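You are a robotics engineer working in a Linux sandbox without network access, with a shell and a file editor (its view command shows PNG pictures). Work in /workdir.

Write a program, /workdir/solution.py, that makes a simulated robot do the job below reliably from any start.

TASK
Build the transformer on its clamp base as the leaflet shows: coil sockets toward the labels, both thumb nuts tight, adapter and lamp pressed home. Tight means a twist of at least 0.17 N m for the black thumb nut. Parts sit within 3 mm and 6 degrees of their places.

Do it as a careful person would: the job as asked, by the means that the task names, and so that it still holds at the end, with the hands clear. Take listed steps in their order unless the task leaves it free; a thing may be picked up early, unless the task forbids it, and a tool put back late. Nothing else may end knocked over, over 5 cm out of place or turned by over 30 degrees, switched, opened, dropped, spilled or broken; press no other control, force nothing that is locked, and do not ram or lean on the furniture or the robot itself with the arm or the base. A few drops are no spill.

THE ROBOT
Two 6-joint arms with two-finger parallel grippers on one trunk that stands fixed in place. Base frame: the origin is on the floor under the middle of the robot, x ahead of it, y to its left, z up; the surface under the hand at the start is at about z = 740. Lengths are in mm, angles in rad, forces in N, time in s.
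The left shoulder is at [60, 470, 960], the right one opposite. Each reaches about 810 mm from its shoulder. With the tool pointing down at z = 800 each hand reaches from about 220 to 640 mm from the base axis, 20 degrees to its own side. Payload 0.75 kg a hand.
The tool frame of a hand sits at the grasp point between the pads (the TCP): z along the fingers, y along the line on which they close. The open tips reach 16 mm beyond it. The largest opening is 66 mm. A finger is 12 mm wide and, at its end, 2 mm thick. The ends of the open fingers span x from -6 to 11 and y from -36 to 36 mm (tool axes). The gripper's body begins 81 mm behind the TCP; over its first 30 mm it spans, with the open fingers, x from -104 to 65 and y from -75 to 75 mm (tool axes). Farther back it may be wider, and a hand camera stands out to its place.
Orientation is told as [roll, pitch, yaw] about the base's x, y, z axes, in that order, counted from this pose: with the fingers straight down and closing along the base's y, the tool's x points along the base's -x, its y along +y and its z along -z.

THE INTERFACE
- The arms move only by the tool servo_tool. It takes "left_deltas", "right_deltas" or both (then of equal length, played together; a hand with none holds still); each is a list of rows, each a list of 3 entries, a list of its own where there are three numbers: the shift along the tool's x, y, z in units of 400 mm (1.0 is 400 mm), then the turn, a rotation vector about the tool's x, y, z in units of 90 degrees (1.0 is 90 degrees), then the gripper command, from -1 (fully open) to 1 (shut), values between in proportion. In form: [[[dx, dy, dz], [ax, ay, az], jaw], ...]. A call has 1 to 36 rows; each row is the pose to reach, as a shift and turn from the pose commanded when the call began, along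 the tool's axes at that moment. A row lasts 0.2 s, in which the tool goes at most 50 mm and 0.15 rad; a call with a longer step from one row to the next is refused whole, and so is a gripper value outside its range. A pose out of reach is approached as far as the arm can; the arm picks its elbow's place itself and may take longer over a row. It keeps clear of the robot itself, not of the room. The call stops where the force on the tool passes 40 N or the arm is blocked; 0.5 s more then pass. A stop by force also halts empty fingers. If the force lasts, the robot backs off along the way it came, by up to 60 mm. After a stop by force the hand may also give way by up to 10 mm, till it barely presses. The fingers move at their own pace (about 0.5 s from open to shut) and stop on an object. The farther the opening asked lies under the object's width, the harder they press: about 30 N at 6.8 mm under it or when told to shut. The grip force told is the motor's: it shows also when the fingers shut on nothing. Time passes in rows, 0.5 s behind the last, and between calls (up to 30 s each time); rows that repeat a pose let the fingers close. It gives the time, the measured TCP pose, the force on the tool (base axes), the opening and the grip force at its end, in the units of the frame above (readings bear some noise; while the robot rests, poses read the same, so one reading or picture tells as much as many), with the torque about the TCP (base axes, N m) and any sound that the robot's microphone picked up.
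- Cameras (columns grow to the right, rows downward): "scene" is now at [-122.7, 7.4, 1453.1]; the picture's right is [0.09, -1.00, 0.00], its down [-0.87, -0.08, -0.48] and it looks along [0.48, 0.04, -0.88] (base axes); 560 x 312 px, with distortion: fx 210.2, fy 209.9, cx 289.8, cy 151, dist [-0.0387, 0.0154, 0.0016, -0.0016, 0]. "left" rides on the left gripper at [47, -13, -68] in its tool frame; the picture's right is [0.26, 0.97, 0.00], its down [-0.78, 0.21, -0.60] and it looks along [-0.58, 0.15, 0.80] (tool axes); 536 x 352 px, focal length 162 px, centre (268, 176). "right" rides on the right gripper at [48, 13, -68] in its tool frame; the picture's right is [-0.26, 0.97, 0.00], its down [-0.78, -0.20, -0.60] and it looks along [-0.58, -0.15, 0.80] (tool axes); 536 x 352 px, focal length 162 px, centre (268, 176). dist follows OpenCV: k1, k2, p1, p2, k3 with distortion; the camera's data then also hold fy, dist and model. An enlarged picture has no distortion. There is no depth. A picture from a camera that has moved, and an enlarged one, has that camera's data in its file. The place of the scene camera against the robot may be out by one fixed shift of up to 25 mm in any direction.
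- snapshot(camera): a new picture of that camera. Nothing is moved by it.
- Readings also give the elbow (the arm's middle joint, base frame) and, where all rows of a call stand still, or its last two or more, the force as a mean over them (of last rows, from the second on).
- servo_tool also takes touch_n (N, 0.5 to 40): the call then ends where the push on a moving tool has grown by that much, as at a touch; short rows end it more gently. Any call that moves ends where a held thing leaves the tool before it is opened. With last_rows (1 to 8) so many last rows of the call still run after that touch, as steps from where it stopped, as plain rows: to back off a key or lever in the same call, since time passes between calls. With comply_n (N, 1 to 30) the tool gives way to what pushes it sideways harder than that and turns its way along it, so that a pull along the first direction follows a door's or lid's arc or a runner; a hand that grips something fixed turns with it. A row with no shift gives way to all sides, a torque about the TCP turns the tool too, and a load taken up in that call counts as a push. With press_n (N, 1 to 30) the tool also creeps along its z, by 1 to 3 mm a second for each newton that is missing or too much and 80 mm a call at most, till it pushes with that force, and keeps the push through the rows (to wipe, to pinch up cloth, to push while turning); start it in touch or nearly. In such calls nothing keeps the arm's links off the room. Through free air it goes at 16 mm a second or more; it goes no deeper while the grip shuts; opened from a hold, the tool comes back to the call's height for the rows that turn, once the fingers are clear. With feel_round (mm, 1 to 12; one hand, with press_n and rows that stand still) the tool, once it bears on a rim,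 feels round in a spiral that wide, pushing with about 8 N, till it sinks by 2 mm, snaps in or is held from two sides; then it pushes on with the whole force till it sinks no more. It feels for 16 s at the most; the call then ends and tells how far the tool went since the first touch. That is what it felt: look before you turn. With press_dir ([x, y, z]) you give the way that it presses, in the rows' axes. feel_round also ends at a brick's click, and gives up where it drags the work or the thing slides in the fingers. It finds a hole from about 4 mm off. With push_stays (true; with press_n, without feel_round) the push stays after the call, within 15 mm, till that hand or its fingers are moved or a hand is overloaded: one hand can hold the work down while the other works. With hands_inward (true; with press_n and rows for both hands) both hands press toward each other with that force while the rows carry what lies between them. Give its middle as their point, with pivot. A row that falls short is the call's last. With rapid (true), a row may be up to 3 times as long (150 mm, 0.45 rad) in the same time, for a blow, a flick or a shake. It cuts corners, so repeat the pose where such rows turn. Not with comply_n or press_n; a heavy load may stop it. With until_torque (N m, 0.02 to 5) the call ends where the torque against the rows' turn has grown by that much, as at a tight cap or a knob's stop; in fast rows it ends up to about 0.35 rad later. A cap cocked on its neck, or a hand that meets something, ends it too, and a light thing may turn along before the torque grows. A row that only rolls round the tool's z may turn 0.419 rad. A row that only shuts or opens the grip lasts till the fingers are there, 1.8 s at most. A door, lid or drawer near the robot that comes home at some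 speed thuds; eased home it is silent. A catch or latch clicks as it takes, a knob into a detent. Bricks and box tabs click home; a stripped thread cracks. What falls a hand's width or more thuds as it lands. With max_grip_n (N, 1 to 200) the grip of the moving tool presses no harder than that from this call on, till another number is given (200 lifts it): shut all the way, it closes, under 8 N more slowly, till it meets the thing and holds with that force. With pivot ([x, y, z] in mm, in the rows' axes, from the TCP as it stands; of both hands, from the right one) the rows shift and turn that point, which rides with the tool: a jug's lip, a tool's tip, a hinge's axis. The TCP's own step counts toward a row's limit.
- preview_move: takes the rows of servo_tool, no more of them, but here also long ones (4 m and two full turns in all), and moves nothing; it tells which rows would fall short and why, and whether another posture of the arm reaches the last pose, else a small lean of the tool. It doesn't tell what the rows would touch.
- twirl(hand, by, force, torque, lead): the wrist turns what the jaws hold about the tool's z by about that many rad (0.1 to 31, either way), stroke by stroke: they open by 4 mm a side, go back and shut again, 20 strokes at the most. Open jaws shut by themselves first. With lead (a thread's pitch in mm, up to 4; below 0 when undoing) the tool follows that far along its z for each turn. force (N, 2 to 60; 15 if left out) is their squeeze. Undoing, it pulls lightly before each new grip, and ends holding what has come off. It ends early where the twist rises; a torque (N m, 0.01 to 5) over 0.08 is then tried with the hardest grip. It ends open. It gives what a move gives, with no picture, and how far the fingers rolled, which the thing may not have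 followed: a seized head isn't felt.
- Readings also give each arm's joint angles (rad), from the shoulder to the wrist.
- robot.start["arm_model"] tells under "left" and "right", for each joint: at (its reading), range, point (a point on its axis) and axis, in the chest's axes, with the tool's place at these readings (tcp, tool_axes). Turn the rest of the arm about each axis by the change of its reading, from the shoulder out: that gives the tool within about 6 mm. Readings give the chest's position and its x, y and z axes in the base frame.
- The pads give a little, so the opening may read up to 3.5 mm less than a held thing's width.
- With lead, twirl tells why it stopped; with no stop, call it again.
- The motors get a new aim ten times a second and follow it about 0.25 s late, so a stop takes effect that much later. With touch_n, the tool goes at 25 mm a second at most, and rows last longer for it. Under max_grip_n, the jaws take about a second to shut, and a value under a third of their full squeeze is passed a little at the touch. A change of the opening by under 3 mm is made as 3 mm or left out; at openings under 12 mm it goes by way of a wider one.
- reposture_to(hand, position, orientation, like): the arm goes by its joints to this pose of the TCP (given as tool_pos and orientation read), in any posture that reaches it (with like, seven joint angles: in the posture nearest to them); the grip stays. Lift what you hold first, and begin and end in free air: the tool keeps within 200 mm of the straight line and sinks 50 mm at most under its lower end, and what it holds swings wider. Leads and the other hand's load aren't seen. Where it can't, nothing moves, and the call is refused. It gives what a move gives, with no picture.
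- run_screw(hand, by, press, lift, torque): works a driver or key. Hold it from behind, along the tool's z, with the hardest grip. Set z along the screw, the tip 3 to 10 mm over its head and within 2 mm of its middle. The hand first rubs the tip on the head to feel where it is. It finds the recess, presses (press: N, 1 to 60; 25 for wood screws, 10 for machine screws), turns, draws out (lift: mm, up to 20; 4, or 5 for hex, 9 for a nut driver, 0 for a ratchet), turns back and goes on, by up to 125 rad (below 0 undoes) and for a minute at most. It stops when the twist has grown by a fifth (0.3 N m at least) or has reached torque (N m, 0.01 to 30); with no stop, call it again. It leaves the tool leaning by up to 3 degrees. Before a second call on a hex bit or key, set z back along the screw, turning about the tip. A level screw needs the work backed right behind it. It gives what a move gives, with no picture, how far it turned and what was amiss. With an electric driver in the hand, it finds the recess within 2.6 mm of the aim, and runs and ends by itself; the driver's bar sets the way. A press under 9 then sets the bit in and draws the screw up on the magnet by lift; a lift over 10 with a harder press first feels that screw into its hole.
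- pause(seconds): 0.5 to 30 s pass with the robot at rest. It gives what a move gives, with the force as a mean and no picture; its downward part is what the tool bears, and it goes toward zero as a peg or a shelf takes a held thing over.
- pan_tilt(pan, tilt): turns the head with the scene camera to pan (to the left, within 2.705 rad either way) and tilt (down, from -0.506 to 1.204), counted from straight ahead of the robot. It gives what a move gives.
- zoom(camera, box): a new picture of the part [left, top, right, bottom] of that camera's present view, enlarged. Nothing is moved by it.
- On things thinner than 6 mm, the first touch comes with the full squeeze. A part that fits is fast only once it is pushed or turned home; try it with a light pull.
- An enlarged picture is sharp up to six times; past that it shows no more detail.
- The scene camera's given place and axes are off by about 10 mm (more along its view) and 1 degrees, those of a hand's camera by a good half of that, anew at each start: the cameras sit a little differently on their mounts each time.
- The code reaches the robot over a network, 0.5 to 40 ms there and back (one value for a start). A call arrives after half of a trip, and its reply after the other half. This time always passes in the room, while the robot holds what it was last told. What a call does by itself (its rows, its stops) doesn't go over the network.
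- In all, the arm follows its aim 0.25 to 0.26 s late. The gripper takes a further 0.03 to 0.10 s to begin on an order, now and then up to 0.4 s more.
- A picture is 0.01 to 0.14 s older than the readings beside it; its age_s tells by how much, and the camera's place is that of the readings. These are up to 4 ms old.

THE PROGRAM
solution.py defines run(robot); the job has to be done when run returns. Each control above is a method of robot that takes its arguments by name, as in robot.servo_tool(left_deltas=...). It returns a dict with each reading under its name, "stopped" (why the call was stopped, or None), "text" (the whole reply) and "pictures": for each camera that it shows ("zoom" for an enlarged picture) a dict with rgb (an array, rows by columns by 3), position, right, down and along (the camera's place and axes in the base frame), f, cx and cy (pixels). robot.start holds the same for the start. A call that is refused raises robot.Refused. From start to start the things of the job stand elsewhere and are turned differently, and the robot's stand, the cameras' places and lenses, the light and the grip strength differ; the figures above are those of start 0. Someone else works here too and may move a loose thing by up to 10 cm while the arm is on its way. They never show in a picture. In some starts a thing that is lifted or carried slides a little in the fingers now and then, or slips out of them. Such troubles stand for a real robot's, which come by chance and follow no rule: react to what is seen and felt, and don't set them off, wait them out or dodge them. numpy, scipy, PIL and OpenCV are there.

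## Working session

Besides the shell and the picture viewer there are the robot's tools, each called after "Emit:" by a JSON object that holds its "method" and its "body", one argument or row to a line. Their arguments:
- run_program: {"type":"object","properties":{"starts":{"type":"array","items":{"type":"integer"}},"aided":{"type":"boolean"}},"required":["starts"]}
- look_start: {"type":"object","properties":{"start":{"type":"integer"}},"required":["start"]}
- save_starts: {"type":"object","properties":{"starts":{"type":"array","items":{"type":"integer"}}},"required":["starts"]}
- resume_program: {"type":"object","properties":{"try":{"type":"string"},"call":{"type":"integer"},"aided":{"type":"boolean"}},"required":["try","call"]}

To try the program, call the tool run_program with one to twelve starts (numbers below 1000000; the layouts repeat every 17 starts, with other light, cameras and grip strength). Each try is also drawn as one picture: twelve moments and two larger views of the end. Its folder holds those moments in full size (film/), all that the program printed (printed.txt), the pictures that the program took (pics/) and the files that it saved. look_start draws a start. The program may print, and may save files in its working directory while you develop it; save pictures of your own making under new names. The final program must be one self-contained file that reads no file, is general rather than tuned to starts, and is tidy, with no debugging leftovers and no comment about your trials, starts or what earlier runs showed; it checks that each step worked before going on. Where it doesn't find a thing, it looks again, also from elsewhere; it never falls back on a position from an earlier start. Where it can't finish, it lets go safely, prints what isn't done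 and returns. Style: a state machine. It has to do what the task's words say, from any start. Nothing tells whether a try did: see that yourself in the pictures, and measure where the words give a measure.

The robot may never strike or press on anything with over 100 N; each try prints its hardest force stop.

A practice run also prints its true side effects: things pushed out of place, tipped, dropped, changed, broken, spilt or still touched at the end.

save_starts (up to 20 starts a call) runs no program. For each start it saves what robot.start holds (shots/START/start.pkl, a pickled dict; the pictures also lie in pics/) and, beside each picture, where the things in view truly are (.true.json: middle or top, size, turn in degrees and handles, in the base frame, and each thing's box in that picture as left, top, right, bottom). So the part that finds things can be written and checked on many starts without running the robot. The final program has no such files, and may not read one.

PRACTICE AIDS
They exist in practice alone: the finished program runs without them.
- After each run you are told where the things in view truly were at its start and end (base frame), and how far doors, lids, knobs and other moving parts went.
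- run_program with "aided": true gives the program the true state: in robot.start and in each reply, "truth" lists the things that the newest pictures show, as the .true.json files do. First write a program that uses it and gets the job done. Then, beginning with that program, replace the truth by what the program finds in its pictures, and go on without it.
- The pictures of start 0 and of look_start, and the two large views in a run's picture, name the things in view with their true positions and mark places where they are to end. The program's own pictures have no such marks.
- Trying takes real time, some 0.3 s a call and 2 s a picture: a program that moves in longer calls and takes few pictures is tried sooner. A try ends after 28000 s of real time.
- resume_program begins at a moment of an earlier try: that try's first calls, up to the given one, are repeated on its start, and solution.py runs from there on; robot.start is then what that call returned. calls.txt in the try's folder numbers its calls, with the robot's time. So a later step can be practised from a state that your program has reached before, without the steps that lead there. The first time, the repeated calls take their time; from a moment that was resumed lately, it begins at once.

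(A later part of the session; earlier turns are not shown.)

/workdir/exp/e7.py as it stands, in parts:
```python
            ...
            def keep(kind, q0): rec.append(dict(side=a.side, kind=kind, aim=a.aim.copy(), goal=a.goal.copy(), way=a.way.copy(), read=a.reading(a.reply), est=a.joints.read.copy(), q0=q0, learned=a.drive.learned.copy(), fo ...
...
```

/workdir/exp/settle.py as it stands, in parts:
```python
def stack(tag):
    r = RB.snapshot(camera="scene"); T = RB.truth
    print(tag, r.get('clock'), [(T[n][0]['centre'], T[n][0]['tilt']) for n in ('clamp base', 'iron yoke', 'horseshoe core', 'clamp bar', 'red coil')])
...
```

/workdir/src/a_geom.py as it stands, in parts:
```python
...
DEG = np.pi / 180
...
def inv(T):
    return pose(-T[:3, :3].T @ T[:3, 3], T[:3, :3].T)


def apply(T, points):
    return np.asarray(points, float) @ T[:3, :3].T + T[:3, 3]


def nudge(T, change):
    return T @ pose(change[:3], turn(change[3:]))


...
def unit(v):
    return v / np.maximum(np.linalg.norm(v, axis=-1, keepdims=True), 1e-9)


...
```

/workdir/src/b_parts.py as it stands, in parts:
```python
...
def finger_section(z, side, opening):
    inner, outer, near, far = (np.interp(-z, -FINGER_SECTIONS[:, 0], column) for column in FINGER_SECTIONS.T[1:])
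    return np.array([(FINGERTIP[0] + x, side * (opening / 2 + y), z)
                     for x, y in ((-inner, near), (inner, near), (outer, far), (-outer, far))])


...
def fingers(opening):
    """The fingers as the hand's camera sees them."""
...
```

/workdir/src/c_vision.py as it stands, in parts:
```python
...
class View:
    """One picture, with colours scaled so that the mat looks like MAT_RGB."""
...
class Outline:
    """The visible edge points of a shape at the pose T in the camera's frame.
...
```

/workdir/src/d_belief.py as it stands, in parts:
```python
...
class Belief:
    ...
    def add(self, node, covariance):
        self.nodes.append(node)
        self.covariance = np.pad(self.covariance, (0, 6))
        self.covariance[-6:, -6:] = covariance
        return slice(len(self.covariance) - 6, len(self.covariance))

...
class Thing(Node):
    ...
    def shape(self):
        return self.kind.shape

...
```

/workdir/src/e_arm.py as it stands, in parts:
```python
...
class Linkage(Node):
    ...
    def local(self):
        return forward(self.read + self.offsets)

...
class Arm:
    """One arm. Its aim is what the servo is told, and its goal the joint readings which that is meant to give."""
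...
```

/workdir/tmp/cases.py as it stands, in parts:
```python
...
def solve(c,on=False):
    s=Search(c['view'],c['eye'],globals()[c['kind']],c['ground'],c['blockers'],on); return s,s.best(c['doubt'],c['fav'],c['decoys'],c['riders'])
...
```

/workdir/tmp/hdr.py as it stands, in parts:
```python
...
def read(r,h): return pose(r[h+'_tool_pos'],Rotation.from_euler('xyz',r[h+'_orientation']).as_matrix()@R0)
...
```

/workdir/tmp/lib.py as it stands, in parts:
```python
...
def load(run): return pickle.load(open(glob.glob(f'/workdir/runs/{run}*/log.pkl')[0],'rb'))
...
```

View /workdir/tmp/a.png

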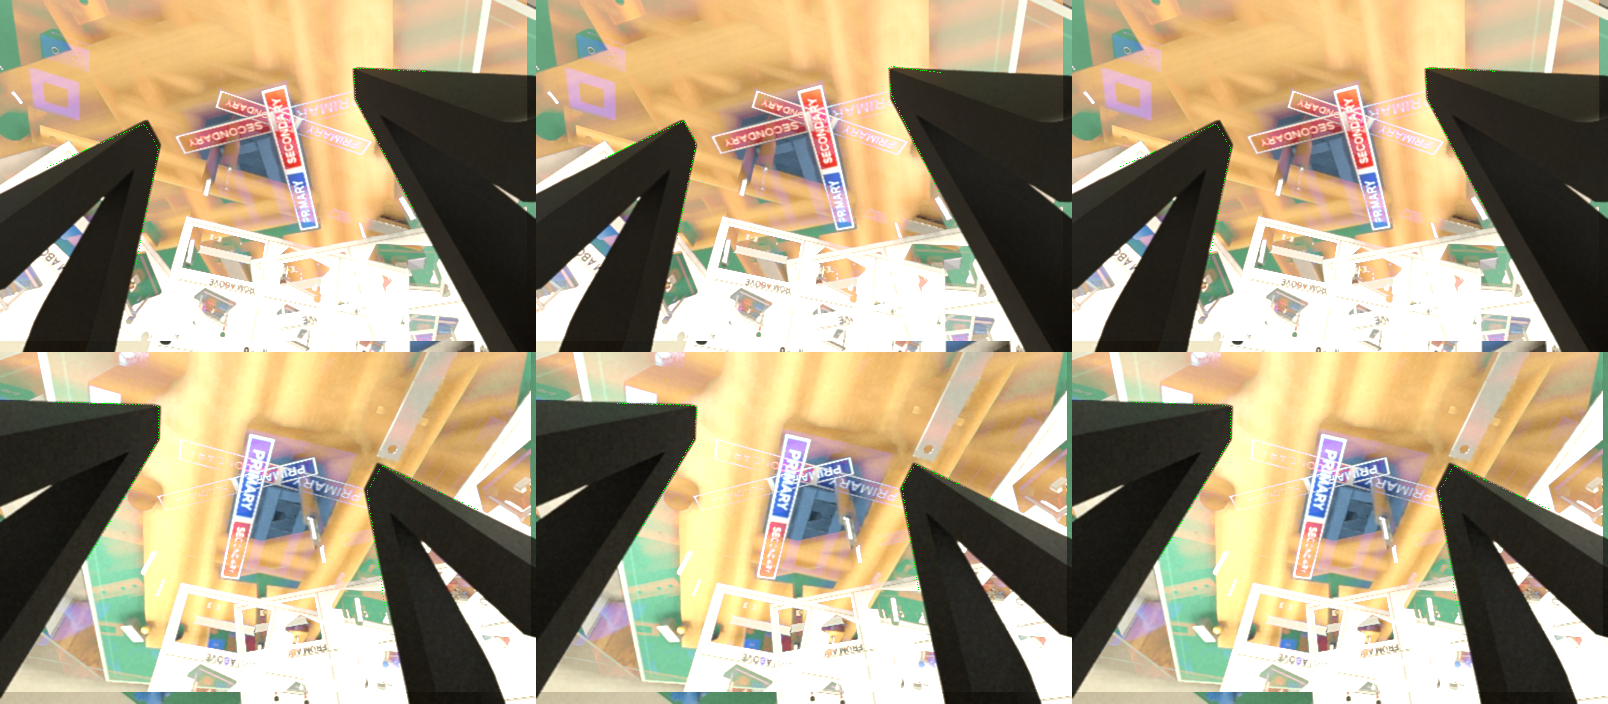

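```bash
cd /workdir; ls runs | wc -l; for r in 045 048 051 056 057 059 060; do ls -d runs/${r}_* 2>/dev/null | wc -l; ls runs/${r}_*/pics 2>/dev/null | wc -l; done; cat tmp/lib.py | head -30; ls runs/048_*/ | head -12; df -h . | tail -1
```

```text
210
1
30
12
8665
12
8509
12
8317
12
8469
12
8901
12
8219
import sys,time,pickle,glob,json; sys.path.insert(0,'/workdir')
for f in sorted(glob.glob('/workdir/src/*.py')): exec(compile(open(f).read(),f,'exec'))
from tools import *
np.set_printoptions(precision=2,suppress=True,linewidth=200)
def load(run): return pickle.load(open(glob.glob(f'/workdir/runs/{run}*/log.pkl')[0],'rb'))
def told(r,h): return pose(np.array(r[h+'_tool_pos'])-SHOULDERS[h],Rotation.from_euler('xyz',r[h+'_orientation']).as_matrix()@TOOL_DOWN)
def qread(r,h):
    m=-1 if h=='left' else 1
    return np.delete(r[h+'_joint angles'],2)*(m,1,1,m,1,m)
runs/048_start88/:
calls.txt
film
film.png
pics
printed.txt
solution.py

runs/048_start89/:
calls.txt
film
film.png
/dev/vda        252G   21G   61G  26% /
```

```bash
cd /workdir; ls runs/048_start88/pics | sed -n 20,60p | tr '\n' ' '; cat runs/048_start88/pics/$(ls runs/048_start88/pics | grep json | sed -n 22p); echo; sed -n 14,42p runs/048_start88/calls.txt | cut -c1-150; for d in runs/*/; do n=$(ls $d/pics 2>/dev/null | wc -l); [ $n -gt 100 ] && echo -n "$(basename $d) "; done | wc -w
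```

```text
013_zoom.png 014_zoom.json 014_zoom.png 015_zoom.json 015_zoom.png 016_zoom.json 016_zoom.png 019_zoom.json 019_zoom.png 020_zoom.json 020_zoom.png 021_zoom.json 021_zoom.png 023_zoom.json 023_zoom.png 024_zoom.json 024_zoom.png 025_zoom.json 025_zoom.png 028_zoom.json 028_zoom.png 029_zoom.json 029_zoom.png 030_zoom.json 030_zoom.png 034_zoom.json 034_zoom.png 035_zoom.json 035_zoom.png 036_zoom.json 036_zoom.png 038_zoom.json 038_zoom.png 039_zoom.json 039_zoom.png 040_zoom.json 040_zoom.png 043_zoom.json 043_zoom.png 044_zoom.json 044_zoom.png {"position": [273.1, -28.3, 1006.8], "right": [0.2374, 0.9713, 0.0145], "down": [0.7602, -0.195, 0.6197], "along": [0.6048, -0.1361, -0.7847], "f": 487.3, "cx": 160.2, "cy": 176.9, "age_s": 0.031}
14 9.5 s zoom
15 9.6 s zoom
16 37.1 s servo_tool
17 37.1 s zoom
18 37.1 s zoom
19 37.3 s zoom
20 40.6 s servo_tool
21 40.6 s zoom
22 40.6 s zoom
23 40.7 s zoom
24 44.8 s servo_tool
25 44.8 s zoom
26 44.8 s zoom
27 44.9 s zoom
28 49.3 s servo_tool
29 53.2 s servo_tool
30 53.2 s zoom
31 53.2 s zoom
32 53.4 s zoom
33 56.5 s servo_tool
34 56.5 s zoom
35 56.5 s zoom
36 56.6 s zoom
37 60.8 s servo_tool
38 60.8 s zoom
39 60.8 s zoom
40 60.9 s zoom
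41 66.3 s servo_tool
42 71.3 s servo_tool
155
```

```bash
cd /workdir; cat > tmp/t87.py <<'EOF'
import glob,json,os,cv2,numpy as np,pickle
from scipy import ndimage as ni
out=[];seen=set()
for d in sorted(glob.glob('/workdir/runs/*/'))[::-1]:
    st=d.split('start')[-1].strip('/')
    if st in seen: continue
    fs=sorted(glob.glob(d+'pics/*_zoom.json'),key=lambda f:int(os.path.basename(f).split('_')[0]))[:45]
    if len(fs)<40: continue
    js=[json.load(open(f)) for f in fs]
    idx=[i for i in range(len(js)-2) if js[i]['f']<200 and 230<js[i+1]['f']<380 and js[i]['position'][2]<1300][:6]
    if len(idx)<6: continue
    if not (js[idx[0]]['position'][1]<js[idx[3]]['position'][1]): print('order?',d); continue
    seen.add(st)
    for side,ii in (('right',idx[:3]),('left',idx[3:])):
        ims=[]
        for i in ii:
            j=js[i+1]; im=cv2.imread(fs[i+1][:-4]+'png').astype(np.float32); s=300/j['f']
            ims.append(cv2.warpAffine(im,np.c_[s*np.eye(2),np.array([300,200])-s*(np.array([j['cx'],j['cy']])-.5)],(600,400),flags=cv2.INTER_CUBIC))
        m=np.max(ims,0).max(2); m=cv2.GaussianBlur(m,(0,0),0.6)
        mn=np.stack([cv2.GaussianBlur(i.max(2),(0,0),0.6) for i in ims])
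        out.append((st,side,m.clip(0,255).astype(np.uint8),js[ii[0]]['f']))
pickle.dump(out,open('/workdir/tmp/sil.pkl','wb')); print(len(out))
print(np.percentile([o[3] for o in out],[0,10,50,90,100]))
cv2.imwrite('/workdir/tmp/a.png',np.vstack([np.hstack([cv2.resize(o[2],None,fx=.45,fy=.45) for o in out[r*6:r*6+6]]) for r in range(4)]))
EOF
rm -f tmp/a.png; python tmp/t87.py
```

```text
218
[162.2 162.2 162.2 162.2 162.2]
```

View /workdir/tmp/a.png

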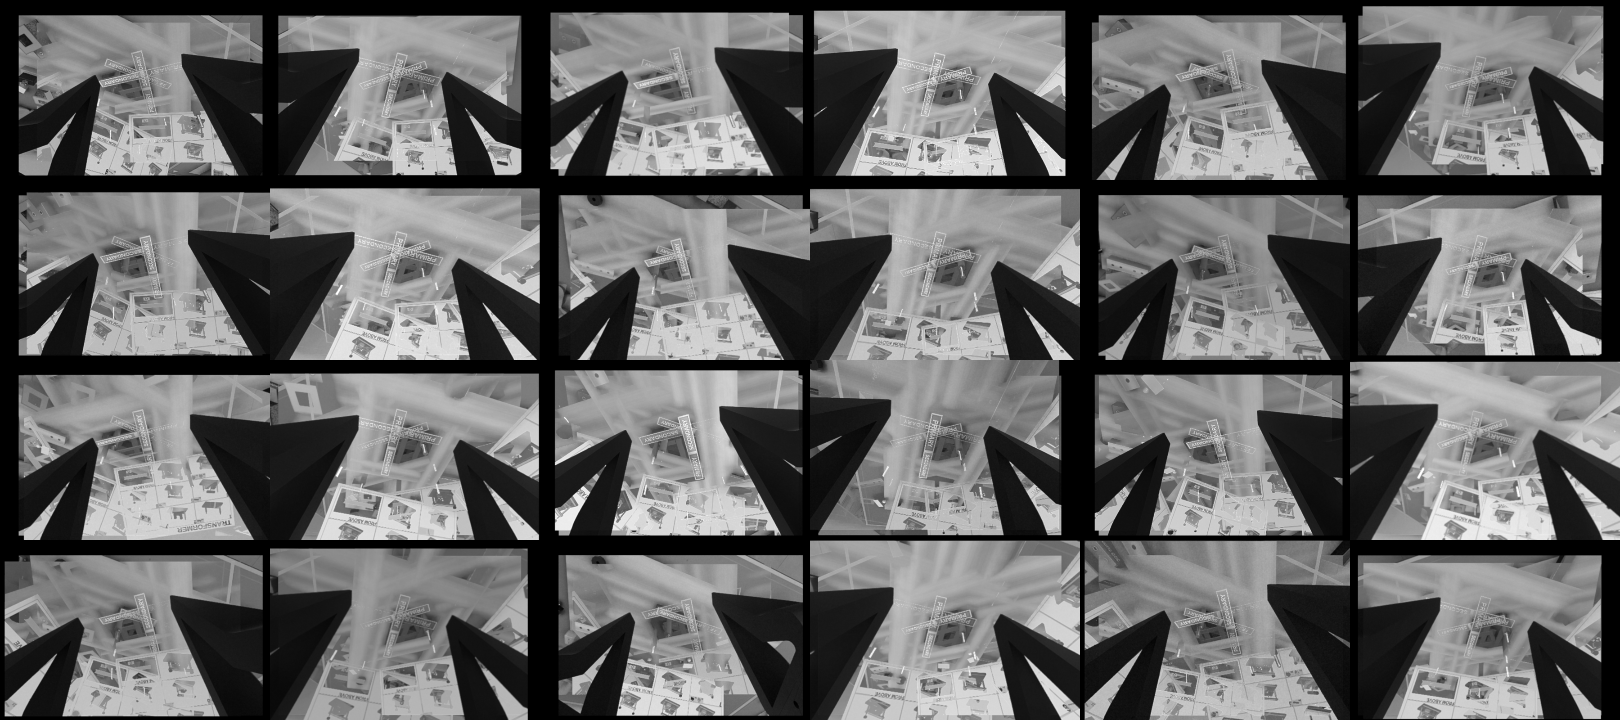

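```bash
cd /workdir; cat > tmp/t88.py <<'EOF'
exec(open('/workdir/tmp/lib2.py').read())
from scipy.optimize import least_squares
from scipy import ndimage as ni
D=pickle.load(open('/workdir/tmp/sil.pkl','rb')); F=300.; C=np.array([300.,200.])
out=[]
for st,side,m,_ in D:
    m=m.astype(np.float32)
    dark=np.percentile(m[60:340,60:540],8); mask=m<max(dark*2.2,dark+38)
    mask=ni.binary_opening(mask,iterations=2)
    lab,_=ni.label(mask); keep=[l for l in range(1,lab.max()+1) if (lab==l).sum()>5000]; mask=np.isin(lab,keep)
    sd=(ni.distance_transform_edt(~mask)-ni.distance_transform_edt(mask)).astype(np.float32); sd-=0.5*np.sign(sd)
    v=View(dict(f=F,cx=C[0]+.5,cy=C[1]+.5,rgb=np.dstack([m]*3),right=[1,0,0],down=[0,1,0],along=[0,0,1],position=[0,0,0]))
    cam=Arm.CAMERAS[side]; sg=np.array([4,4,9,1,1,1.])
    def T(p): return inv(nudge(cam,np.r_[p[:3],p[3:6]*DEG]))
    best=None
    for z0 in (0,-10,10):
      p=np.array([0,0,z0,0,0,0.])
      for it in range(2):
        e=Outline(v,fingers(66.0),T(p)); L=e.local[e.rim]
        def res(p):
            S=apply(T(p),L); px=F*S[:,:2]/S[:,2:]+C
            return np.r_[ni.map_coordinates(sd,px.T[::-1],order=1,mode='nearest'),p/sg]
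        r=least_squares(res,p,loss='soft_l1',x_scale=sg,f_scale=(3,1)[it]); p=r.x
      if best is None or r.cost<best[0]: best=(r.cost,p)
    p=best[1]
    e=Outline(v,fingers(66.0),T(p),spacing=2); k=e.rim
    o=np.arange(-9,9.01,.25); line=e.pixel[k][:,None]+o[:,None]*e.across[k][:,None]
    g=ni.map_coordinates(m,line.transpose(2,0,1)[::-1],order=3,mode='nearest')
    dg=g[:,4:]-g[:,:-4]; dg=dg*(g[:,:-4]<dark*2+45); j=dg.argmax(1); ok=(dg.max(1)>12)&(j>0)&(j<dg.shape[1]-1)
    pts=line[np.arange(len(j)),j+2]; L=e.local[k]
    kind=np.where(L[:,2]>16,2,np.where(L[:,0]>3.2,0,1))
    out.append((st,side,p,best[0],pts[ok],np.sign(L[ok,1]),kind[ok],L[ok,2]))
pickle.dump(out,open('/workdir/tmp/silpts.pkl','wb'))
for side in ('left','right'):
    P=np.array([o[2] for o in out if o[1]==side]); c=np.array([o[3] for o in out if o[1]==side])
    print(side,'mean',P.mean(0),'sd',P.std(0),'cost',np.percentile(c,[10,50,90,100]))
    print(np.corrcoef(np.c_[P,c].T).round(2))
print([ (o[1],o[2].round(1),round(o[3])) for o in out if o[0]=='150'])
EOF
time OMP_NUM_THREADS=1 python tmp/t88.py
```

```text
left mean [-0.32 -2.28  0.72 -0.73  0.05 -0.73] sd [3.03 2.3  5.81 0.74 0.67 0.41] cost [ 32.53  63.53 119.03 174.52]
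[[ 1.   -0.07  0.28  0.04  0.28  0.19 -0.32]
 [-0.07  1.   -0.08 -0.56  0.17 -0.32  0.37]
 [ 0.28 -0.08  1.   -0.2  -0.05 -0.02  0.62]
 [ 0.04 -0.56 -0.2   1.   -0.18  0.26 -0.27]
 [ 0.28  0.17 -0.05 -0.18  1.    0.02 -0.31]
 [ 0.19 -0.32 -0.02  0.26  0.02  1.   -0.15]
 [-0.32  0.37  0.62 -0.27 -0.31 -0.15  1.  ]]
right mean [ 0.02 -2.23 -0.25 -0.7  -0.09  0.73] sd [2.72 2.28 6.48 0.7  0.72 0.4 ] cost [ 25.34  63.58 108.93 184.79]
[[ 1.    0.15  0.02 -0.12  0.21  0.29  0.46]
 [ 0.15  1.   -0.05 -0.55 -0.1   0.35  0.39]
 [ 0.02 -0.05  1.   -0.34  0.21  0.15  0.68]
 [-0.12 -0.55 -0.34  1.   -0.04 -0.33 -0.49]
 [ 0.21 -0.1   0.21 -0.04  1.    0.08  0.43]
 [ 0.29  0.35  0.15 -0.33  0.08  1.    0.4 ]
 [ 0.46  0.39  0.68 -0.49  0.43  0.4   1.  ]]
[('right', array([ 0.8,  0.2,  0.8, -1.7,  0.5,  0.8]), 78), ('left', array([ 3.9,  1.1,  4.7, -2.9, -0.4, -1.1]), 89)]
real	0m17.805s
user	0m17.248s
sys	0m0.548s
```

```bash
cd /workdir; cat > tmp/t89.py <<'EOF'
exec(open('/workdir/tmp/lib2.py').read())
from scipy.optimize import least_squares
D=pickle.load(open('/workdir/tmp/silpts.pkl','rb')); F=300.; C=np.array([300.,200.])
# shape: corners at tip and z=-20: (inner+,outer+,inner-,outer-) x,y ; tip z
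def shape0():
    s=[]
    for z in (16.4,-20):
        r=finger_section(z,1,66.0)  # (-inner,near),(inner,near),(outer,far),(-outer,far)
        s.append(r[[1,2,0,3],:2]-(0,33))
    return np.r_[np.ravel(s),16.4]
S0=shape0()
def corners(S,sgn):
    c=S[:16].reshape(2,4,2); z=np.array([S[16],-20.])
    return np.concatenate([c[...,:1],sgn*(33+c[...,1:]),np.broadcast_to(z[:,None,None],(2,4,1))],-1)
def resid(S,p,d):
    st,side,_,_,pts,sg,kind,z=d
    T=inv(nudge(Arm.CAMERAS[side],np.r_[p[:3],p[3:6]*DEG])); r=np.zeros(len(pts))
    for s in (-1,1):
        X=apply(T,corners(S,s).reshape(-1,3)); px=(F*X[:,:2]/X[:,2:]+C).reshape(2,4,2); mid=px.reshape(-1,2).mean(0)
        def dist(a,b,q):
            n=unit((b-a)[::-1]*(1,-1)); n=n*np.sign(n@(a-mid)); return (q-a)@n
        for k,cands in ((0,[(px[0,0],px[1,0]),(px[0,1],px[1,1])]),(1,[(px[0,2],px[1,2]),(px[0,3],px[1,3])]),(2,[(px[0,0],px[0,2]),(px[0,1],px[0,3])])):
            m=(sg==s)&(kind==k); r[m]=np.min([dist(a,b,pts[m]) for a,b in cands],0)
    return r
SG=np.array([3.2,3.2,6.5,.6,.6,.6]); PX=1.0
def adjust(basis,prior,label):
    S=S0.copy(); P=np.array([d[2] for d in D]); u=np.zeros(basis.shape[1])
    for it in range(10):
        A=np.diag(1/prior**2); b=-u/prior**2; keep=[]; rs=[]
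        for i,d in enumerate(D):
            r=resid(S,P[i],d); w=1/(1+(r/(2 if it<3 else .7))**2)/PX**2; rs.append(r)
            Jp=np.array([(resid(S,P[i]+1e-3*e,d)-r)/1e-3 for e in np.eye(6)]).T
            Js=np.array([(resid(S+1e-3*e,P[i],d)-r)/1e-3 for e in basis.T]).T
            H=Jp.T*w@Jp+np.diag(1/SG**2); g=-Jp.T@(w*r)-P[i]/SG**2; X=Jp.T*w@Js; Hi=np.linalg.inv(H)
            A+=Js.T*w@Js-X.T@Hi@X; b+=-Js.T@(w*r)-X.T@Hi@g; keep.append((Hi,g,X))
        du=np.linalg.solve(A,b); u+=du; S=S0+basis@u
        for i,(Hi,g,X) in enumerate(keep): P[i]+=Hi@(g-X@du)
    r=np.concatenate(rs); print(label,'median |r| %.3f  p90 %.2f'%(np.median(abs(r)),np.percentile(abs(r),90)))
    print(S[:16].reshape(2,8).round(2),S[16].round(2)); print(' sd',np.sqrt(np.diag(np.linalg.inv(A))).round(2))
    for side in ('left','right'):
        Q=P[[d[1]==side for d in D]]; print(' ',side,'mean',Q.mean(0),'sd',Q.std(0))
    print('  150',[(d[1],p.round(1)) for d,p in zip(D,P) if d[0]=='150'])
    return S,P,rs
if __name__=='__main__':
    print(S0[:16].reshape(2,8).round(2))
    adjust(np.eye(17)[:,:1],np.array([1e-4]),'old')
    S,P,rs=adjust(np.eye(17),np.r_[np.full(8,1.),np.full(8,3.),1.],'free')
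    pickle.dump((S,P,rs),open('/workdir/tmp/ba.pkl','wb'))
EOF
time OMP_NUM_THREADS=1 python tmp/t89.py
```

```text
[[  8.15   0.33   8.15   1.65  -1.75   0.33  -1.75   1.65]
 [ 21.12   3.76  15.75  17.33 -14.72   3.76  -9.35  17.33]]
old median |r| 0.290  p90 2.14
[[  8.15   0.33   8.15   1.65  -1.75   0.33  -1.75   1.65]
 [ 21.12   3.76  15.75  17.33 -14.72   3.76  -9.35  17.33]] 16.4
 sd [0.]
  left mean [-0.86 -2.19  0.22 -0.95  0.29 -0.73] sd [3.81 2.25 5.93 0.85 0.54 0.42]
  right mean [ 0.57 -2.05 -0.85 -0.88 -0.34  0.71] sd [3.44 2.35 6.63 0.8  0.58 0.43]
  150 [('right', array([ 2. ,  0.5,  0. , -1.8, -0.1,  0.9])), ('left', array([ 5.1,  1.2,  4.1, -3.1, -1.1, -1.3]))]
free median |r| 0.103  p90 0.37
[[  9.56  -0.84   9.55  -0.62  -0.42  -0.95  -0.25  -1.56]
 [ 16.63  13.79  16.38  14.39 -11.77   1.9  -16.35  12.34]] 14.41
 sd [0.05 0.09 0.05 0.09 0.07 0.09 0.26 0.11 0.05 0.18 0.07 0.23 0.14 0.1  2.2  2.22 0.21]
  left mean [ 0.15 -0.33  0.75  0.05  0.02 -0.22] sd [3.16 2.97 5.64 0.34 0.35 0.35]
  right mean [-0.47 -0.22 -0.3   0.08 -0.06  0.18] sd [2.89 2.98 6.24 0.3  0.3  0.36]
  150 [('right', array([ 1. ,  3.7,  0.1, -0.1,  0.1,  0. ])), ('left', array([ 2.4,  6.2,  4.3,  0. ,  0.7, -0.2]))]
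real	0m18.752s
user	0m18.641s
sys	0m0.048s
```

```bash
cd /workdir; cat > tmp/t90.py <<'EOF'
__name__='x'
exec(open('/workdir/tmp/t89.py').read())
def vec(**k):
    v=np.zeros((2,4,2))
    return v
def B(level,axis,w):
    v=np.zeros((2,4,2)); v[level,:,axis]=w; return np.r_[v.ravel(),0]
S0=np.r_[3.3+5,.2,3.3+5,1.0,3.3-5,.2,3.3-5,1.0, 3.3+14.5,2.5,3.3+14.5,15,3.3-14.5,2.5,3.3-14.5,15,16.2]
xc=B(0,0,1)+B(1,0,1)
common=[xc,B(0,0,(1,1,-1,-1)),B(0,1,(1,0,1,0)),B(0,1,(0,1,0,1)),B(1,0,(1,1,-1,-1)),B(1,1,(1,0,1,0)),B(1,1,(0,1,0,1))]
adjust(np.array(common).T,np.full(7,3.),'rect')
adjust(np.array(common+[B(1,0,1)]).T,np.full(8,3.),'rect+tilt')
adjust(np.array(common+[B(1,0,(1,0,-1,0))]).T,np.full(8,3.),'trapez')
EOF
time OMP_NUM_THREADS=1 python tmp/t90.py
```

```text
rect median |r| 0.110  p90 0.31
[[  7.12  -0.33   7.12   0.95  -2.87  -0.33  -2.87   0.95]
 [ 16.13   1.32  16.13  12.31 -11.88   1.32 -11.88  12.31]] 16.2
 sd [0.26 0.03 0.15 0.2  0.03 0.15 0.19]
  left mean [ 1.23  0.17  1.7  -0.19 -0.86 -0.41] sd [2.83 2.7  5.71 0.51 0.47 0.35]
  right mean [-1.53  0.3   0.66 -0.14  0.81  0.37] sd [2.63 2.7  6.28 0.48 0.4  0.37]
  150 [('right', array([-0.1,  3.9,  1. , -0.6,  1. ,  0.3])), ('left', array([ 3.1,  6. ,  5.3, -0.7,  0.1, -0.4]))]
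rect+tilt median |r| 0.095  p90 0.26
[[  7.61  -0.41   7.61   1.78  -2.05  -0.41  -2.05   1.78]
 [ 15.15   2.87  15.15  16.86 -14.48   2.87 -14.48  16.86]] 16.2
 sd [0.26 0.03 0.15 0.2  0.04 0.16 0.25 0.08]
  left mean [-0.14 -0.25  1.66  0.   -0.04 -0.09] sd [3.21 3.07 5.73 0.35 0.36 0.35]
  right mean [-0.18 -0.15  0.6   0.03  0.    0.05] sd [2.95 3.08 6.33 0.31 0.3  0.35]
  150 [('right', array([ 1.4,  4. ,  0.9, -0.2,  0.1, -0.1])), ('left', array([ 2. ,  6.6,  5.2, -0. ,  0.7, -0.1]))]
trapez median |r| 0.099  p90 0.28
[[  7.25  -0.35   7.25   1.49  -2.56  -0.35  -2.56   1.49]
 [ 17.9    2.1   15.5   14.82 -13.22   2.1  -10.82  14.82]] 16.2
 sd [0.26 0.03 0.14 0.19 0.04 0.15 0.21 0.05]
  left mean [ 0.6  -0.02  1.66 -0.13 -0.49 -0.25] sd [3.   2.89 5.73 0.42 0.42 0.35]
  right mean [-0.91  0.1   0.61 -0.09  0.45  0.21] sd [2.78 2.89 6.31 0.39 0.35 0.36]
  150 [('right', array([ 0.6,  4. ,  0.9, -0.4,  0.6,  0.1])), ('left', array([ 2.6,  6.3,  5.2, -0.4,  0.4, -0.3]))]
real	0m25.925s
user	0m25.803s
sys	0m0.063s
```

```bash
cd /workdir; cp -r src keep/src_060; grep -n "FINGERTIP\|finger_section\|FINGER_SECTIONS" src/*.py; sed -n 186,195p src/b_parts.py; cat > tmp/t90b.py <<'EOF'
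exec(open('/workdir/tmp/t90.py').read().split("adjust(np")[0])
S0[16]=16.0
adjust(np.array(common+[B(1,0,1)]).T,np.full(8,3.),'rect+tilt')
EOF
OMP_NUM_THREADS=1 python tmp/t90b.py; cat src/f_plan.py | sed -n 1,260p
```

```text
src/b_parts.py:144:FINGERTIP = np.array([3.2, 0.0, 16.4])
src/b_parts.py:146:FINGER_SECTIONS = np.array([(16.4, 4.95, 4.95, 0.33, 1.65), (-48, 27.9, 18.4, 6.4, 29.4), (-78, 26, 24, 6.4, 30)])
src/b_parts.py:149:def finger_section(z, side, opening):
src/b_parts.py:150:    inner, outer, near, far = (np.interp(-z, -FINGER_SECTIONS[:, 0], column) for column in FINGER_SECTIONS.T[1:])
src/b_parts.py:151:    return np.array([(FINGERTIP[0] + x, side * (opening / 2 + y), z)
src/b_parts.py:160:        tip, slim, wide, root = (finger_section(z, side, opening) for z in (16.4, -20, -48, -78))
src/b_parts.py:186:            ring = finger_section(z, finger, opening)
src/f_plan.py:244:                rows.append((pose(point + R @ (depth * UP - FINGERTIP), R), point, width, cost + (6.5 - depth) / 7))
src/f_plan.py:344:    x, y, z = (apply(inv(tool), surface(kind)) - FINGERTIP).T
src/f_plan.py:363:    tools[:, :3] = np.stack([x, y, z, point - FINGERTIP[0] * x + (depth - FINGERTIP[2])[:, None] * z], -1)
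src/i_bench.py:7:PADS = pose(FINGERTIP - 5 * UP)
            ring = finger_section(z, finger, opening)
            if z < 0:
                ring = np.vstack([ring, (ring + np.roll(ring, 1, 0))[1:] / 2])
            parts.append((ring, 1 if z > 0 else 3))
    camera_y = (-26, -6) if side == "left" else (6, 26)
    parts += [(box_skin((-17, 31), (-76, 76), (-101, -77)), 6), (box_skin((-41, 11), (-22, 22), (-136, -102), 17), 6),
              (box_skin((-116, -41), (-21, 21), (-141, -99), 14), 6), (box_skin((42, 64), camera_y, (-96, -72)), 6)]
    return np.vstack([p for p, _ in parts]), np.concatenate([np.full(len(p), room) for p, room in parts])
rect+tilt median |r| 0.095  p90 0.26
[[  7.71  -0.48   7.71   1.7   -1.94  -0.48  -1.94   1.7 ]
 [ 15.19   2.78  15.19  16.7  -14.3    2.78 -14.3   16.7 ]] 16.0
 sd [0.26 0.03 0.15 0.2  0.04 0.16 0.25 0.08]
  left mean [-0.12 -0.24  1.66  0.   -0.04 -0.09] sd [3.2  3.06 5.72 0.35 0.36 0.35]
  right mean [-0.21 -0.14  0.6   0.03  0.    0.05] sd [2.94 3.07 6.32 0.31 0.3  0.35]
  150 [('right', array([ 1.4,  4. ,  0.9, -0.2,  0.1, -0.1])), ('left', array([ 2. ,  6.6,  5.2, -0. ,  0.7, -0.1]))]


# ---------------------------------------------------------------------------
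# Free space, as a map of heights
# ---------------------------------------------------------------------------

class Ground:
    """The height of the table and the things on it, for each square mm."""

    CORNER, SIZE = np.array([100, -620]), np.array([800, 1280])
    ROBOT_PLATFORM = 180, 849.0  # up to this x, so high, with the margin that the servo keeps
    NEIGHBOURS = 525, 830.0  # from this y on, so high

    def __init__(self, things):
        self.heights = np.full(self.SIZE, TABLE_TOP, np.float32)
        self.heights[:self.ROBOT_PLATFORM[0] - self.CORNER[0]] = self.ROBOT_PLATFORM[1]
        self.heights[:, self.NEIGHBOURS[0] - self.CORNER[1]:] = self.NEIGHBOURS[1]
        for thing in things:
            berth = 25 if thing.kind is LEAFLET else 0
            for solid in thing.shape.solids:
                self._raise(solid, shifted(thing.place, berth * UP))

    def _raise(self, solid, T):
        """Raises the heights to the top of a solid at the pose T."""
        corners = self.cell(apply(T, solid.corners))
        (x0, y0), (x1, y1) = corners.min(0), corners.max(0) + 1
        x, y = np.arange(x0, x1)[:, None] + self.CORNER[0], np.arange(y0, y1) + self.CORNER[1]
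        top, bottom = np.inf, -np.inf
        for a, b, c, d in solid.planes @ inv(T):
            level = -(a * x + b * y + d) / (max(c, 1e-6) if c >= 0 else min(c, -1e-6))
            top, bottom = (np.minimum(top, level), bottom) if c >= 0 else (top, np.maximum(bottom, level))
        patch = self.heights[x0:x1, y0:y1]
        np.maximum(patch, np.where(top > bottom, top, 0), out=patch)

    def cell(self, points):
        return np.clip((points[..., :2] - self.CORNER + 0.5).astype(np.int32), 0, self.SIZE - 1)

    def under(self, points):
        cell = self.cell(points)
        return self.heights[cell[..., 0], cell[..., 1]]

    def settle(self, kind, T, ceiling=np.inf):
        """Where a thing let go at T comes to rest on what is not above ceiling, and whether it lies flat there."""
        for tipped in range(3):
            points, centre = apply(T, kind.skin), apply(T, kind.balance)
            floor = np.minimum(self.under(points), ceiling)
            if np.ptp(floor) < 0.5 and not tipped:
                return shifted(T, UP * (floor - points[:, 2]).max()), True
            levers = np.c_[np.ones(len(points)), (points - centre)[:, :2]]
            bounds = [(None, None), (-0.15, 0.15), (-0.15, 0.15)]
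            lift, a, b = linprog([1, 0, 0], -levers, points[:, 2] - floor, bounds=bounds).x
            T = pose(centre + lift * UP, turn((b, -a, 0))) @ pose(-centre) @ T
        return T, False


class Space(Ground):
    """The ground grown by several margins, to test points for the room they have."""

    ROOMS = np.array([1, 3, 6, 9, 12, 18, 36, 48, 60, 72])

    def __init__(self, things):
        super().__init__(things)
        grown, layers = self.heights, []
        cross, square = (cv2.getStructuringElement(shape, (3, 3)) for shape in (cv2.MORPH_CROSS, cv2.MORPH_RECT))
        for room in range(1, self.ROOMS[-1] + 1):
            grown = cv2.dilate(grown, square) + 1 if room % 3 == 1 else np.maximum(cv2.dilate(grown, cross), grown + 1)
            if room in self.ROOMS:
                layers.append((grown * 16).astype(np.int16))
        self.layers = np.stack(layers).ravel()

    def grown(self, points, room, wider=0):
        """The height under points of the ground grown by room; wider goes that many layers further."""
        layer = np.clip(np.searchsorted(self.ROOMS, room) + wider, 0, len(self.ROOMS) - 1)
        cell = self.cell(points)
        return self.layers[(layer * self.SIZE[0] + cell[..., 0]) * self.SIZE[1] + cell[..., 1]] / np.float32(16)

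    def cramped(self, points, room, wider=0):
        return self.grown(points, room, wider) > points[..., 2]


def carried(T, points):
    """The points of a body at each of the poses T."""
    T = T.astype(np.float32)
    return points.astype(np.float32) @ np.swapaxes(T[:, :3, :3], 1, 2) + T[:, None, :3, 3]


def body(arm, q, opening):
    """Points on the hand and along the forearm for each of the postures, and the room they need."""
    T, elbow, wrist, _ = chain(q)
    skin, room = hand_skin(arm.side, 2 * round(opening / 2 + 0.3))
    hand = carried(arm.root.place @ T, np.vstack([skin, [(0, 0, -150), (0, 0, -175)]]))
    forearm = apply(arm.root.place, wrist[:, None] + np.linspace(0, 1, 8)[:, None] * (elbow - wrist)[:, None])
    return np.concatenate([hand, forearm.astype(np.float32)], 1), np.r_[room, 36, 36, np.full(8, 48)]


def posture_costs(space, arm, T, weight, opening, lift, lenient=False):
    """What it costs to stand at each tool pose and to rise from it by lift; infinite if that cannot be."""
    q, above, leeway = arm.posture_for(T), arm.posture_for(pose(lift * UP) @ T), 0.08 * lenient
    smooth = np.abs(q - above).max(1) < 0.7 + leeway
    cost = np.where(smooth, np.maximum(strain(q, leeway), strain(above, leeway)), np.inf)
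    overload = np.maximum(burden(q, weight) - arm.strength + 0.5, 0)
    stooping = np.where(q[:, 1] > 1.1 + leeway, np.inf, 3 * ramp(q[:, 1], 0.9, 1.1))
    cost += 0.7 * overload + np.where(overload > 0.5, stooping, 0)
    for grudge in arm.grudges:
        cost += np.exp(-(((T - grudge) * (2, 2, 2, 0.02)) ** 2).sum((1, 2)))
    possible = np.flatnonzero(np.isfinite(cost))
    for batch in np.array_split(possible, len(possible) // 1000 + 1):
        points, room = body(arm, q[batch], opening)
        hit = space.cramped(points[:, room > lenient], room[room > lenient], -lenient).any(1)
        cost[batch[hit]] = np.inf
        for wider, price in ((1, 0.1), (2, 0.04)):
            cost[batch[~hit]] += price * np.sqrt(space.cramped(points[~hit], room, wider).sum(1))
    return cost


# ---------------------------------------------------------------------------
# Paths through free space
# ---------------------------------------------------------------------------

def raised(q, height, way=UP):
    """The posture with the hand higher up, drawn in toward the shoulder where it must be."""
    T = shifted(forward(q), height * way)
    wrist = T[:3, 3] - HAND_LENGTH * T[:3, 2]
    limit = np.sqrt(max(max(585, norm(chain(q)[2])) ** 2 - wrist[2] ** 2, 1))
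    T[:2, 3] -= unit(wrist[:2]) * max(norm(wrist[:2]) - limit, 0)
    return np.clip(inverse(T), np.minimum(LOWEST, q), np.maximum(HIGHEST, q))


def folding(arm, q, shoulder, random, daring):
    """Waypoints from q that fold the hand in under the arm, so that the shoulder can rise to an angle."""
    swung = q + random.normal(0, 0.3 * daring) * np.array([1, 0, 0, 0, 0, 0])
    tucked = np.array([swung[0], q[1], 0.5, 0, 2.15, np.clip(q[5] + random.normal(0, daring), -2.8, 2.8)])
    folded = tucked.copy()
    while burden(folded, arm.weight) > arm.strength - 0.2:
        folded[2] += 0.03
    return [swung, tucked, folded, folded + max(q[1] - shoulder, 0.3) * np.array([0, -1, 1, 0, 0, 0])]


def plan_path(space, arm, goal):
    """Waypoints from the arm's posture to goal that keep the hand and its load clear."""
    start = arm.posture
    load = apply(arm.load.local, arm.load.kind.skin) if arm.load else np.zeros((0, 3))
    if start[1] - goal[1] < 0.07:
        goal = arm.within_strength(start, goal)

    def crowding(a, b):
        """For postures from a to b: which points of the arm are cramped, and whether it is near anything."""
        q = np.linspace(a, b, int(norm((b - a) * (600, 600, 450, 230, 230, 120)) / 6) + 2)
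        points, room = body(arm, q, arm.opening)
        points = np.concatenate([points, carried(arm.root.place @ forward(q), load)], 1)
        room = np.r_[room, np.ones(len(load))]
        return space.cramped(points, room, -1), space.cramped(points, np.maximum(room + 6, 12)).any(1)

    def too_heavy(a, b):
        return (a[1] - b[1]) * arm.overloaded(np.linspace(a, b, 12)).mean() > 0.01

    def clear(way):
        return not any(too_heavy(a, b) or crowding(a, b)[1].any() for a, b in zip(way, way[1:]))

    def exits(q, leaving):
        """Lists of waypoints that lead from q into the open. What is cramped already may still rise."""
        hit, near = crowding(q, q)
        found, way, watched = [] if near[0] else [[q]], [q], ~(hit[0] & leaving)
        for height in (25, 55, 95, 145, 205):
            above = raised(q, height)
            if leaving:
                above = arm.within_strength(q, above)
            elif arm.overloaded(q):
                above = above if above[1] < q[1] else with_shoulder_at(q[1], above)
            way = way + [above]
            hit, near = crowding(way[-2], way[-1])
            if hit[2:, watched].any():
                break
            if not near[-1]:
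                straight = not crowding(q, way[-1])[0][2:, watched].any() and height < 60
                found.append([q, way[-1]] if straight else [q, way[1 if len(way) < 5 else 2], way[-1]])
        return found

    def length(way):
        return sum(norm((b - a) * (500, 500, 300, 200, 200, 120)) + 40 for a, b in zip(way, way[1:]))

    if length([start, goal]) < 130 and not too_heavy(start, goal) and not crowding(start, goal)[0].any():
        return [goal]
    pairs = sorted(itertools.product(exits(start, True), exits(goal, False)), key=lambda p: length(p[0] + p[1][::-1]))
    for out, into in pairs:
        if clear([out[-1], into[-1]]):
            return out[1:] + into[::-1]
    random = np.random.default_rng(0)
    for attempt in range(400 if pairs else 0):
        out, into = pairs[random.integers(len(pairs))]
        a, b, daring = out[-1], into[-1], 0.5 + attempt / 130
        if arm.overloaded(a) and (attempt % 2 or b[1] < a[1]):
            vias = folding(arm, a, b[1], random, daring)
            sunk = np.array(vias) + (0, 0.06 * (1 - attempt / 400), 0, 0, 0, 0)  # the shoulder gives way meanwhile
            if crowding(*sunk[:2])[1].any() or crowding(*sunk[1:3])[1].any():
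                continue
        else:
            detour = random.normal((0, -0.3, 0.15, 0, 0, 0), (0.2, 0.25, 0.25, 0.4, 0.4, 0.5)) * daring
            vias = [np.clip((a + b) / 2 + detour, LOWEST + 0.1, HIGHEST - 0.1)]
        if clear([a, *vias, b]):
            return out[1:] + vias + into[::-1]
    raise Setback(f"no free path for the {arm.side} arm")


# ---------------------------------------------------------------------------
# Choosing a grasp, and where to set a part down if one grasp cannot do it all
# ---------------------------------------------------------------------------

GRASP_PLAY, RELEASE_PLAY = 10.0, 6.0


def hand_fits(kind, tool, opening, up):
    """Whether the hand can come down to the pose tool, in a part's frame, without meeting the part."""
    skin, room = hand_skin("left", opening)
    rise = unit(up - (up @ tool[:3, 1]) * tool[:3, 1])
    points = np.vstack([apply(tool, skin) + height * rise for height in (0, 15, 35)])
    near = np.linalg.norm(points - kind.shape.middle, axis=1) < kind.shape.radius + 6
    return (kind.shape.gap(points[near]) > np.tile(np.where(room > 3, 5, -0.1), 3)[near]).all()


def insecurity(kind, tools, points, up):
    """A cost for grasps that lean, close up and down, or let the part's weight turn it between the pads."""
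    axis = tools[:, :3, 1]
    twist = (np.cross(kind.balance - points, up) * axis).sum(1) * kind.weight
    return 0.7 * (1 + tools[:, :3, 2] @ up) + 4 * (axis @ up) ** 2 + (twist / 70) ** 2


def clumsiness(T):
    """A cost for tool poses at which to let go; infinite if one finger would be left under the part."""
    slant = np.abs(T[..., 2, 1])
    return np.where(slant < 0.8, 0.7 * (1 + T[..., 2, 2]) + 4 * slant ** 2, np.inf)


class Grasps:
    """All the proper ways to hold a kind of part: tool poses in the part's frame."""

    def __init__(self, kind):
        rows = []
        for point, axis, width, cost in kind.grips:
            first = unit(np.cross(axis, UP if abs(axis[2]) < 0.5 else X_AXIS))
            for angle, side, depth in itertools.product(np.arange(48) * 7.5 * DEG, SIDES, (6.5, 3.0)):
                z, y = turn(angle * axis) @ first, side * axis
                R = np.c_[np.cross(y, z), y, z]
                rows.append((pose(point + R @ (depth * UP - FINGERTIP), R), point, width, cost + (6.5 - depth) / 7))
        self.kind, self._usable = kind, {}
        self.tool, self.point, self.width, self.cost = map(np.array, zip(*rows))

    def usable(self, up):
        """The grasps that can be taken from above while the part's direction up is up, and their costs."""
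        key = tuple(np.round(up, 2) + 0.0)
        if key not in self._usable:
            index = np.flatnonzero((np.abs(self.tool[:, :3, 1] @ up) < 0.5) & (self.tool[:, :3, 2] @ up < -0.2))
            index = np.array([i for i in index if hand_fits(self.kind, self.tool[i], self.width[i], up)], int)
            self._usable[key] = index, self.cost[index] + insecurity(self.kind, self.tool[index], self.point[index], up)
        return self._usable[key]

    def transfer(self, arm, i, rest=None):
        return Transfer(arm, self.tool[i], self.point[i], self.tool[i, :3, 1], self.width[i], self.width[i],
                        self.width[i] + GRASP_PLAY, to_seat=rest is None, rest=rest)
```

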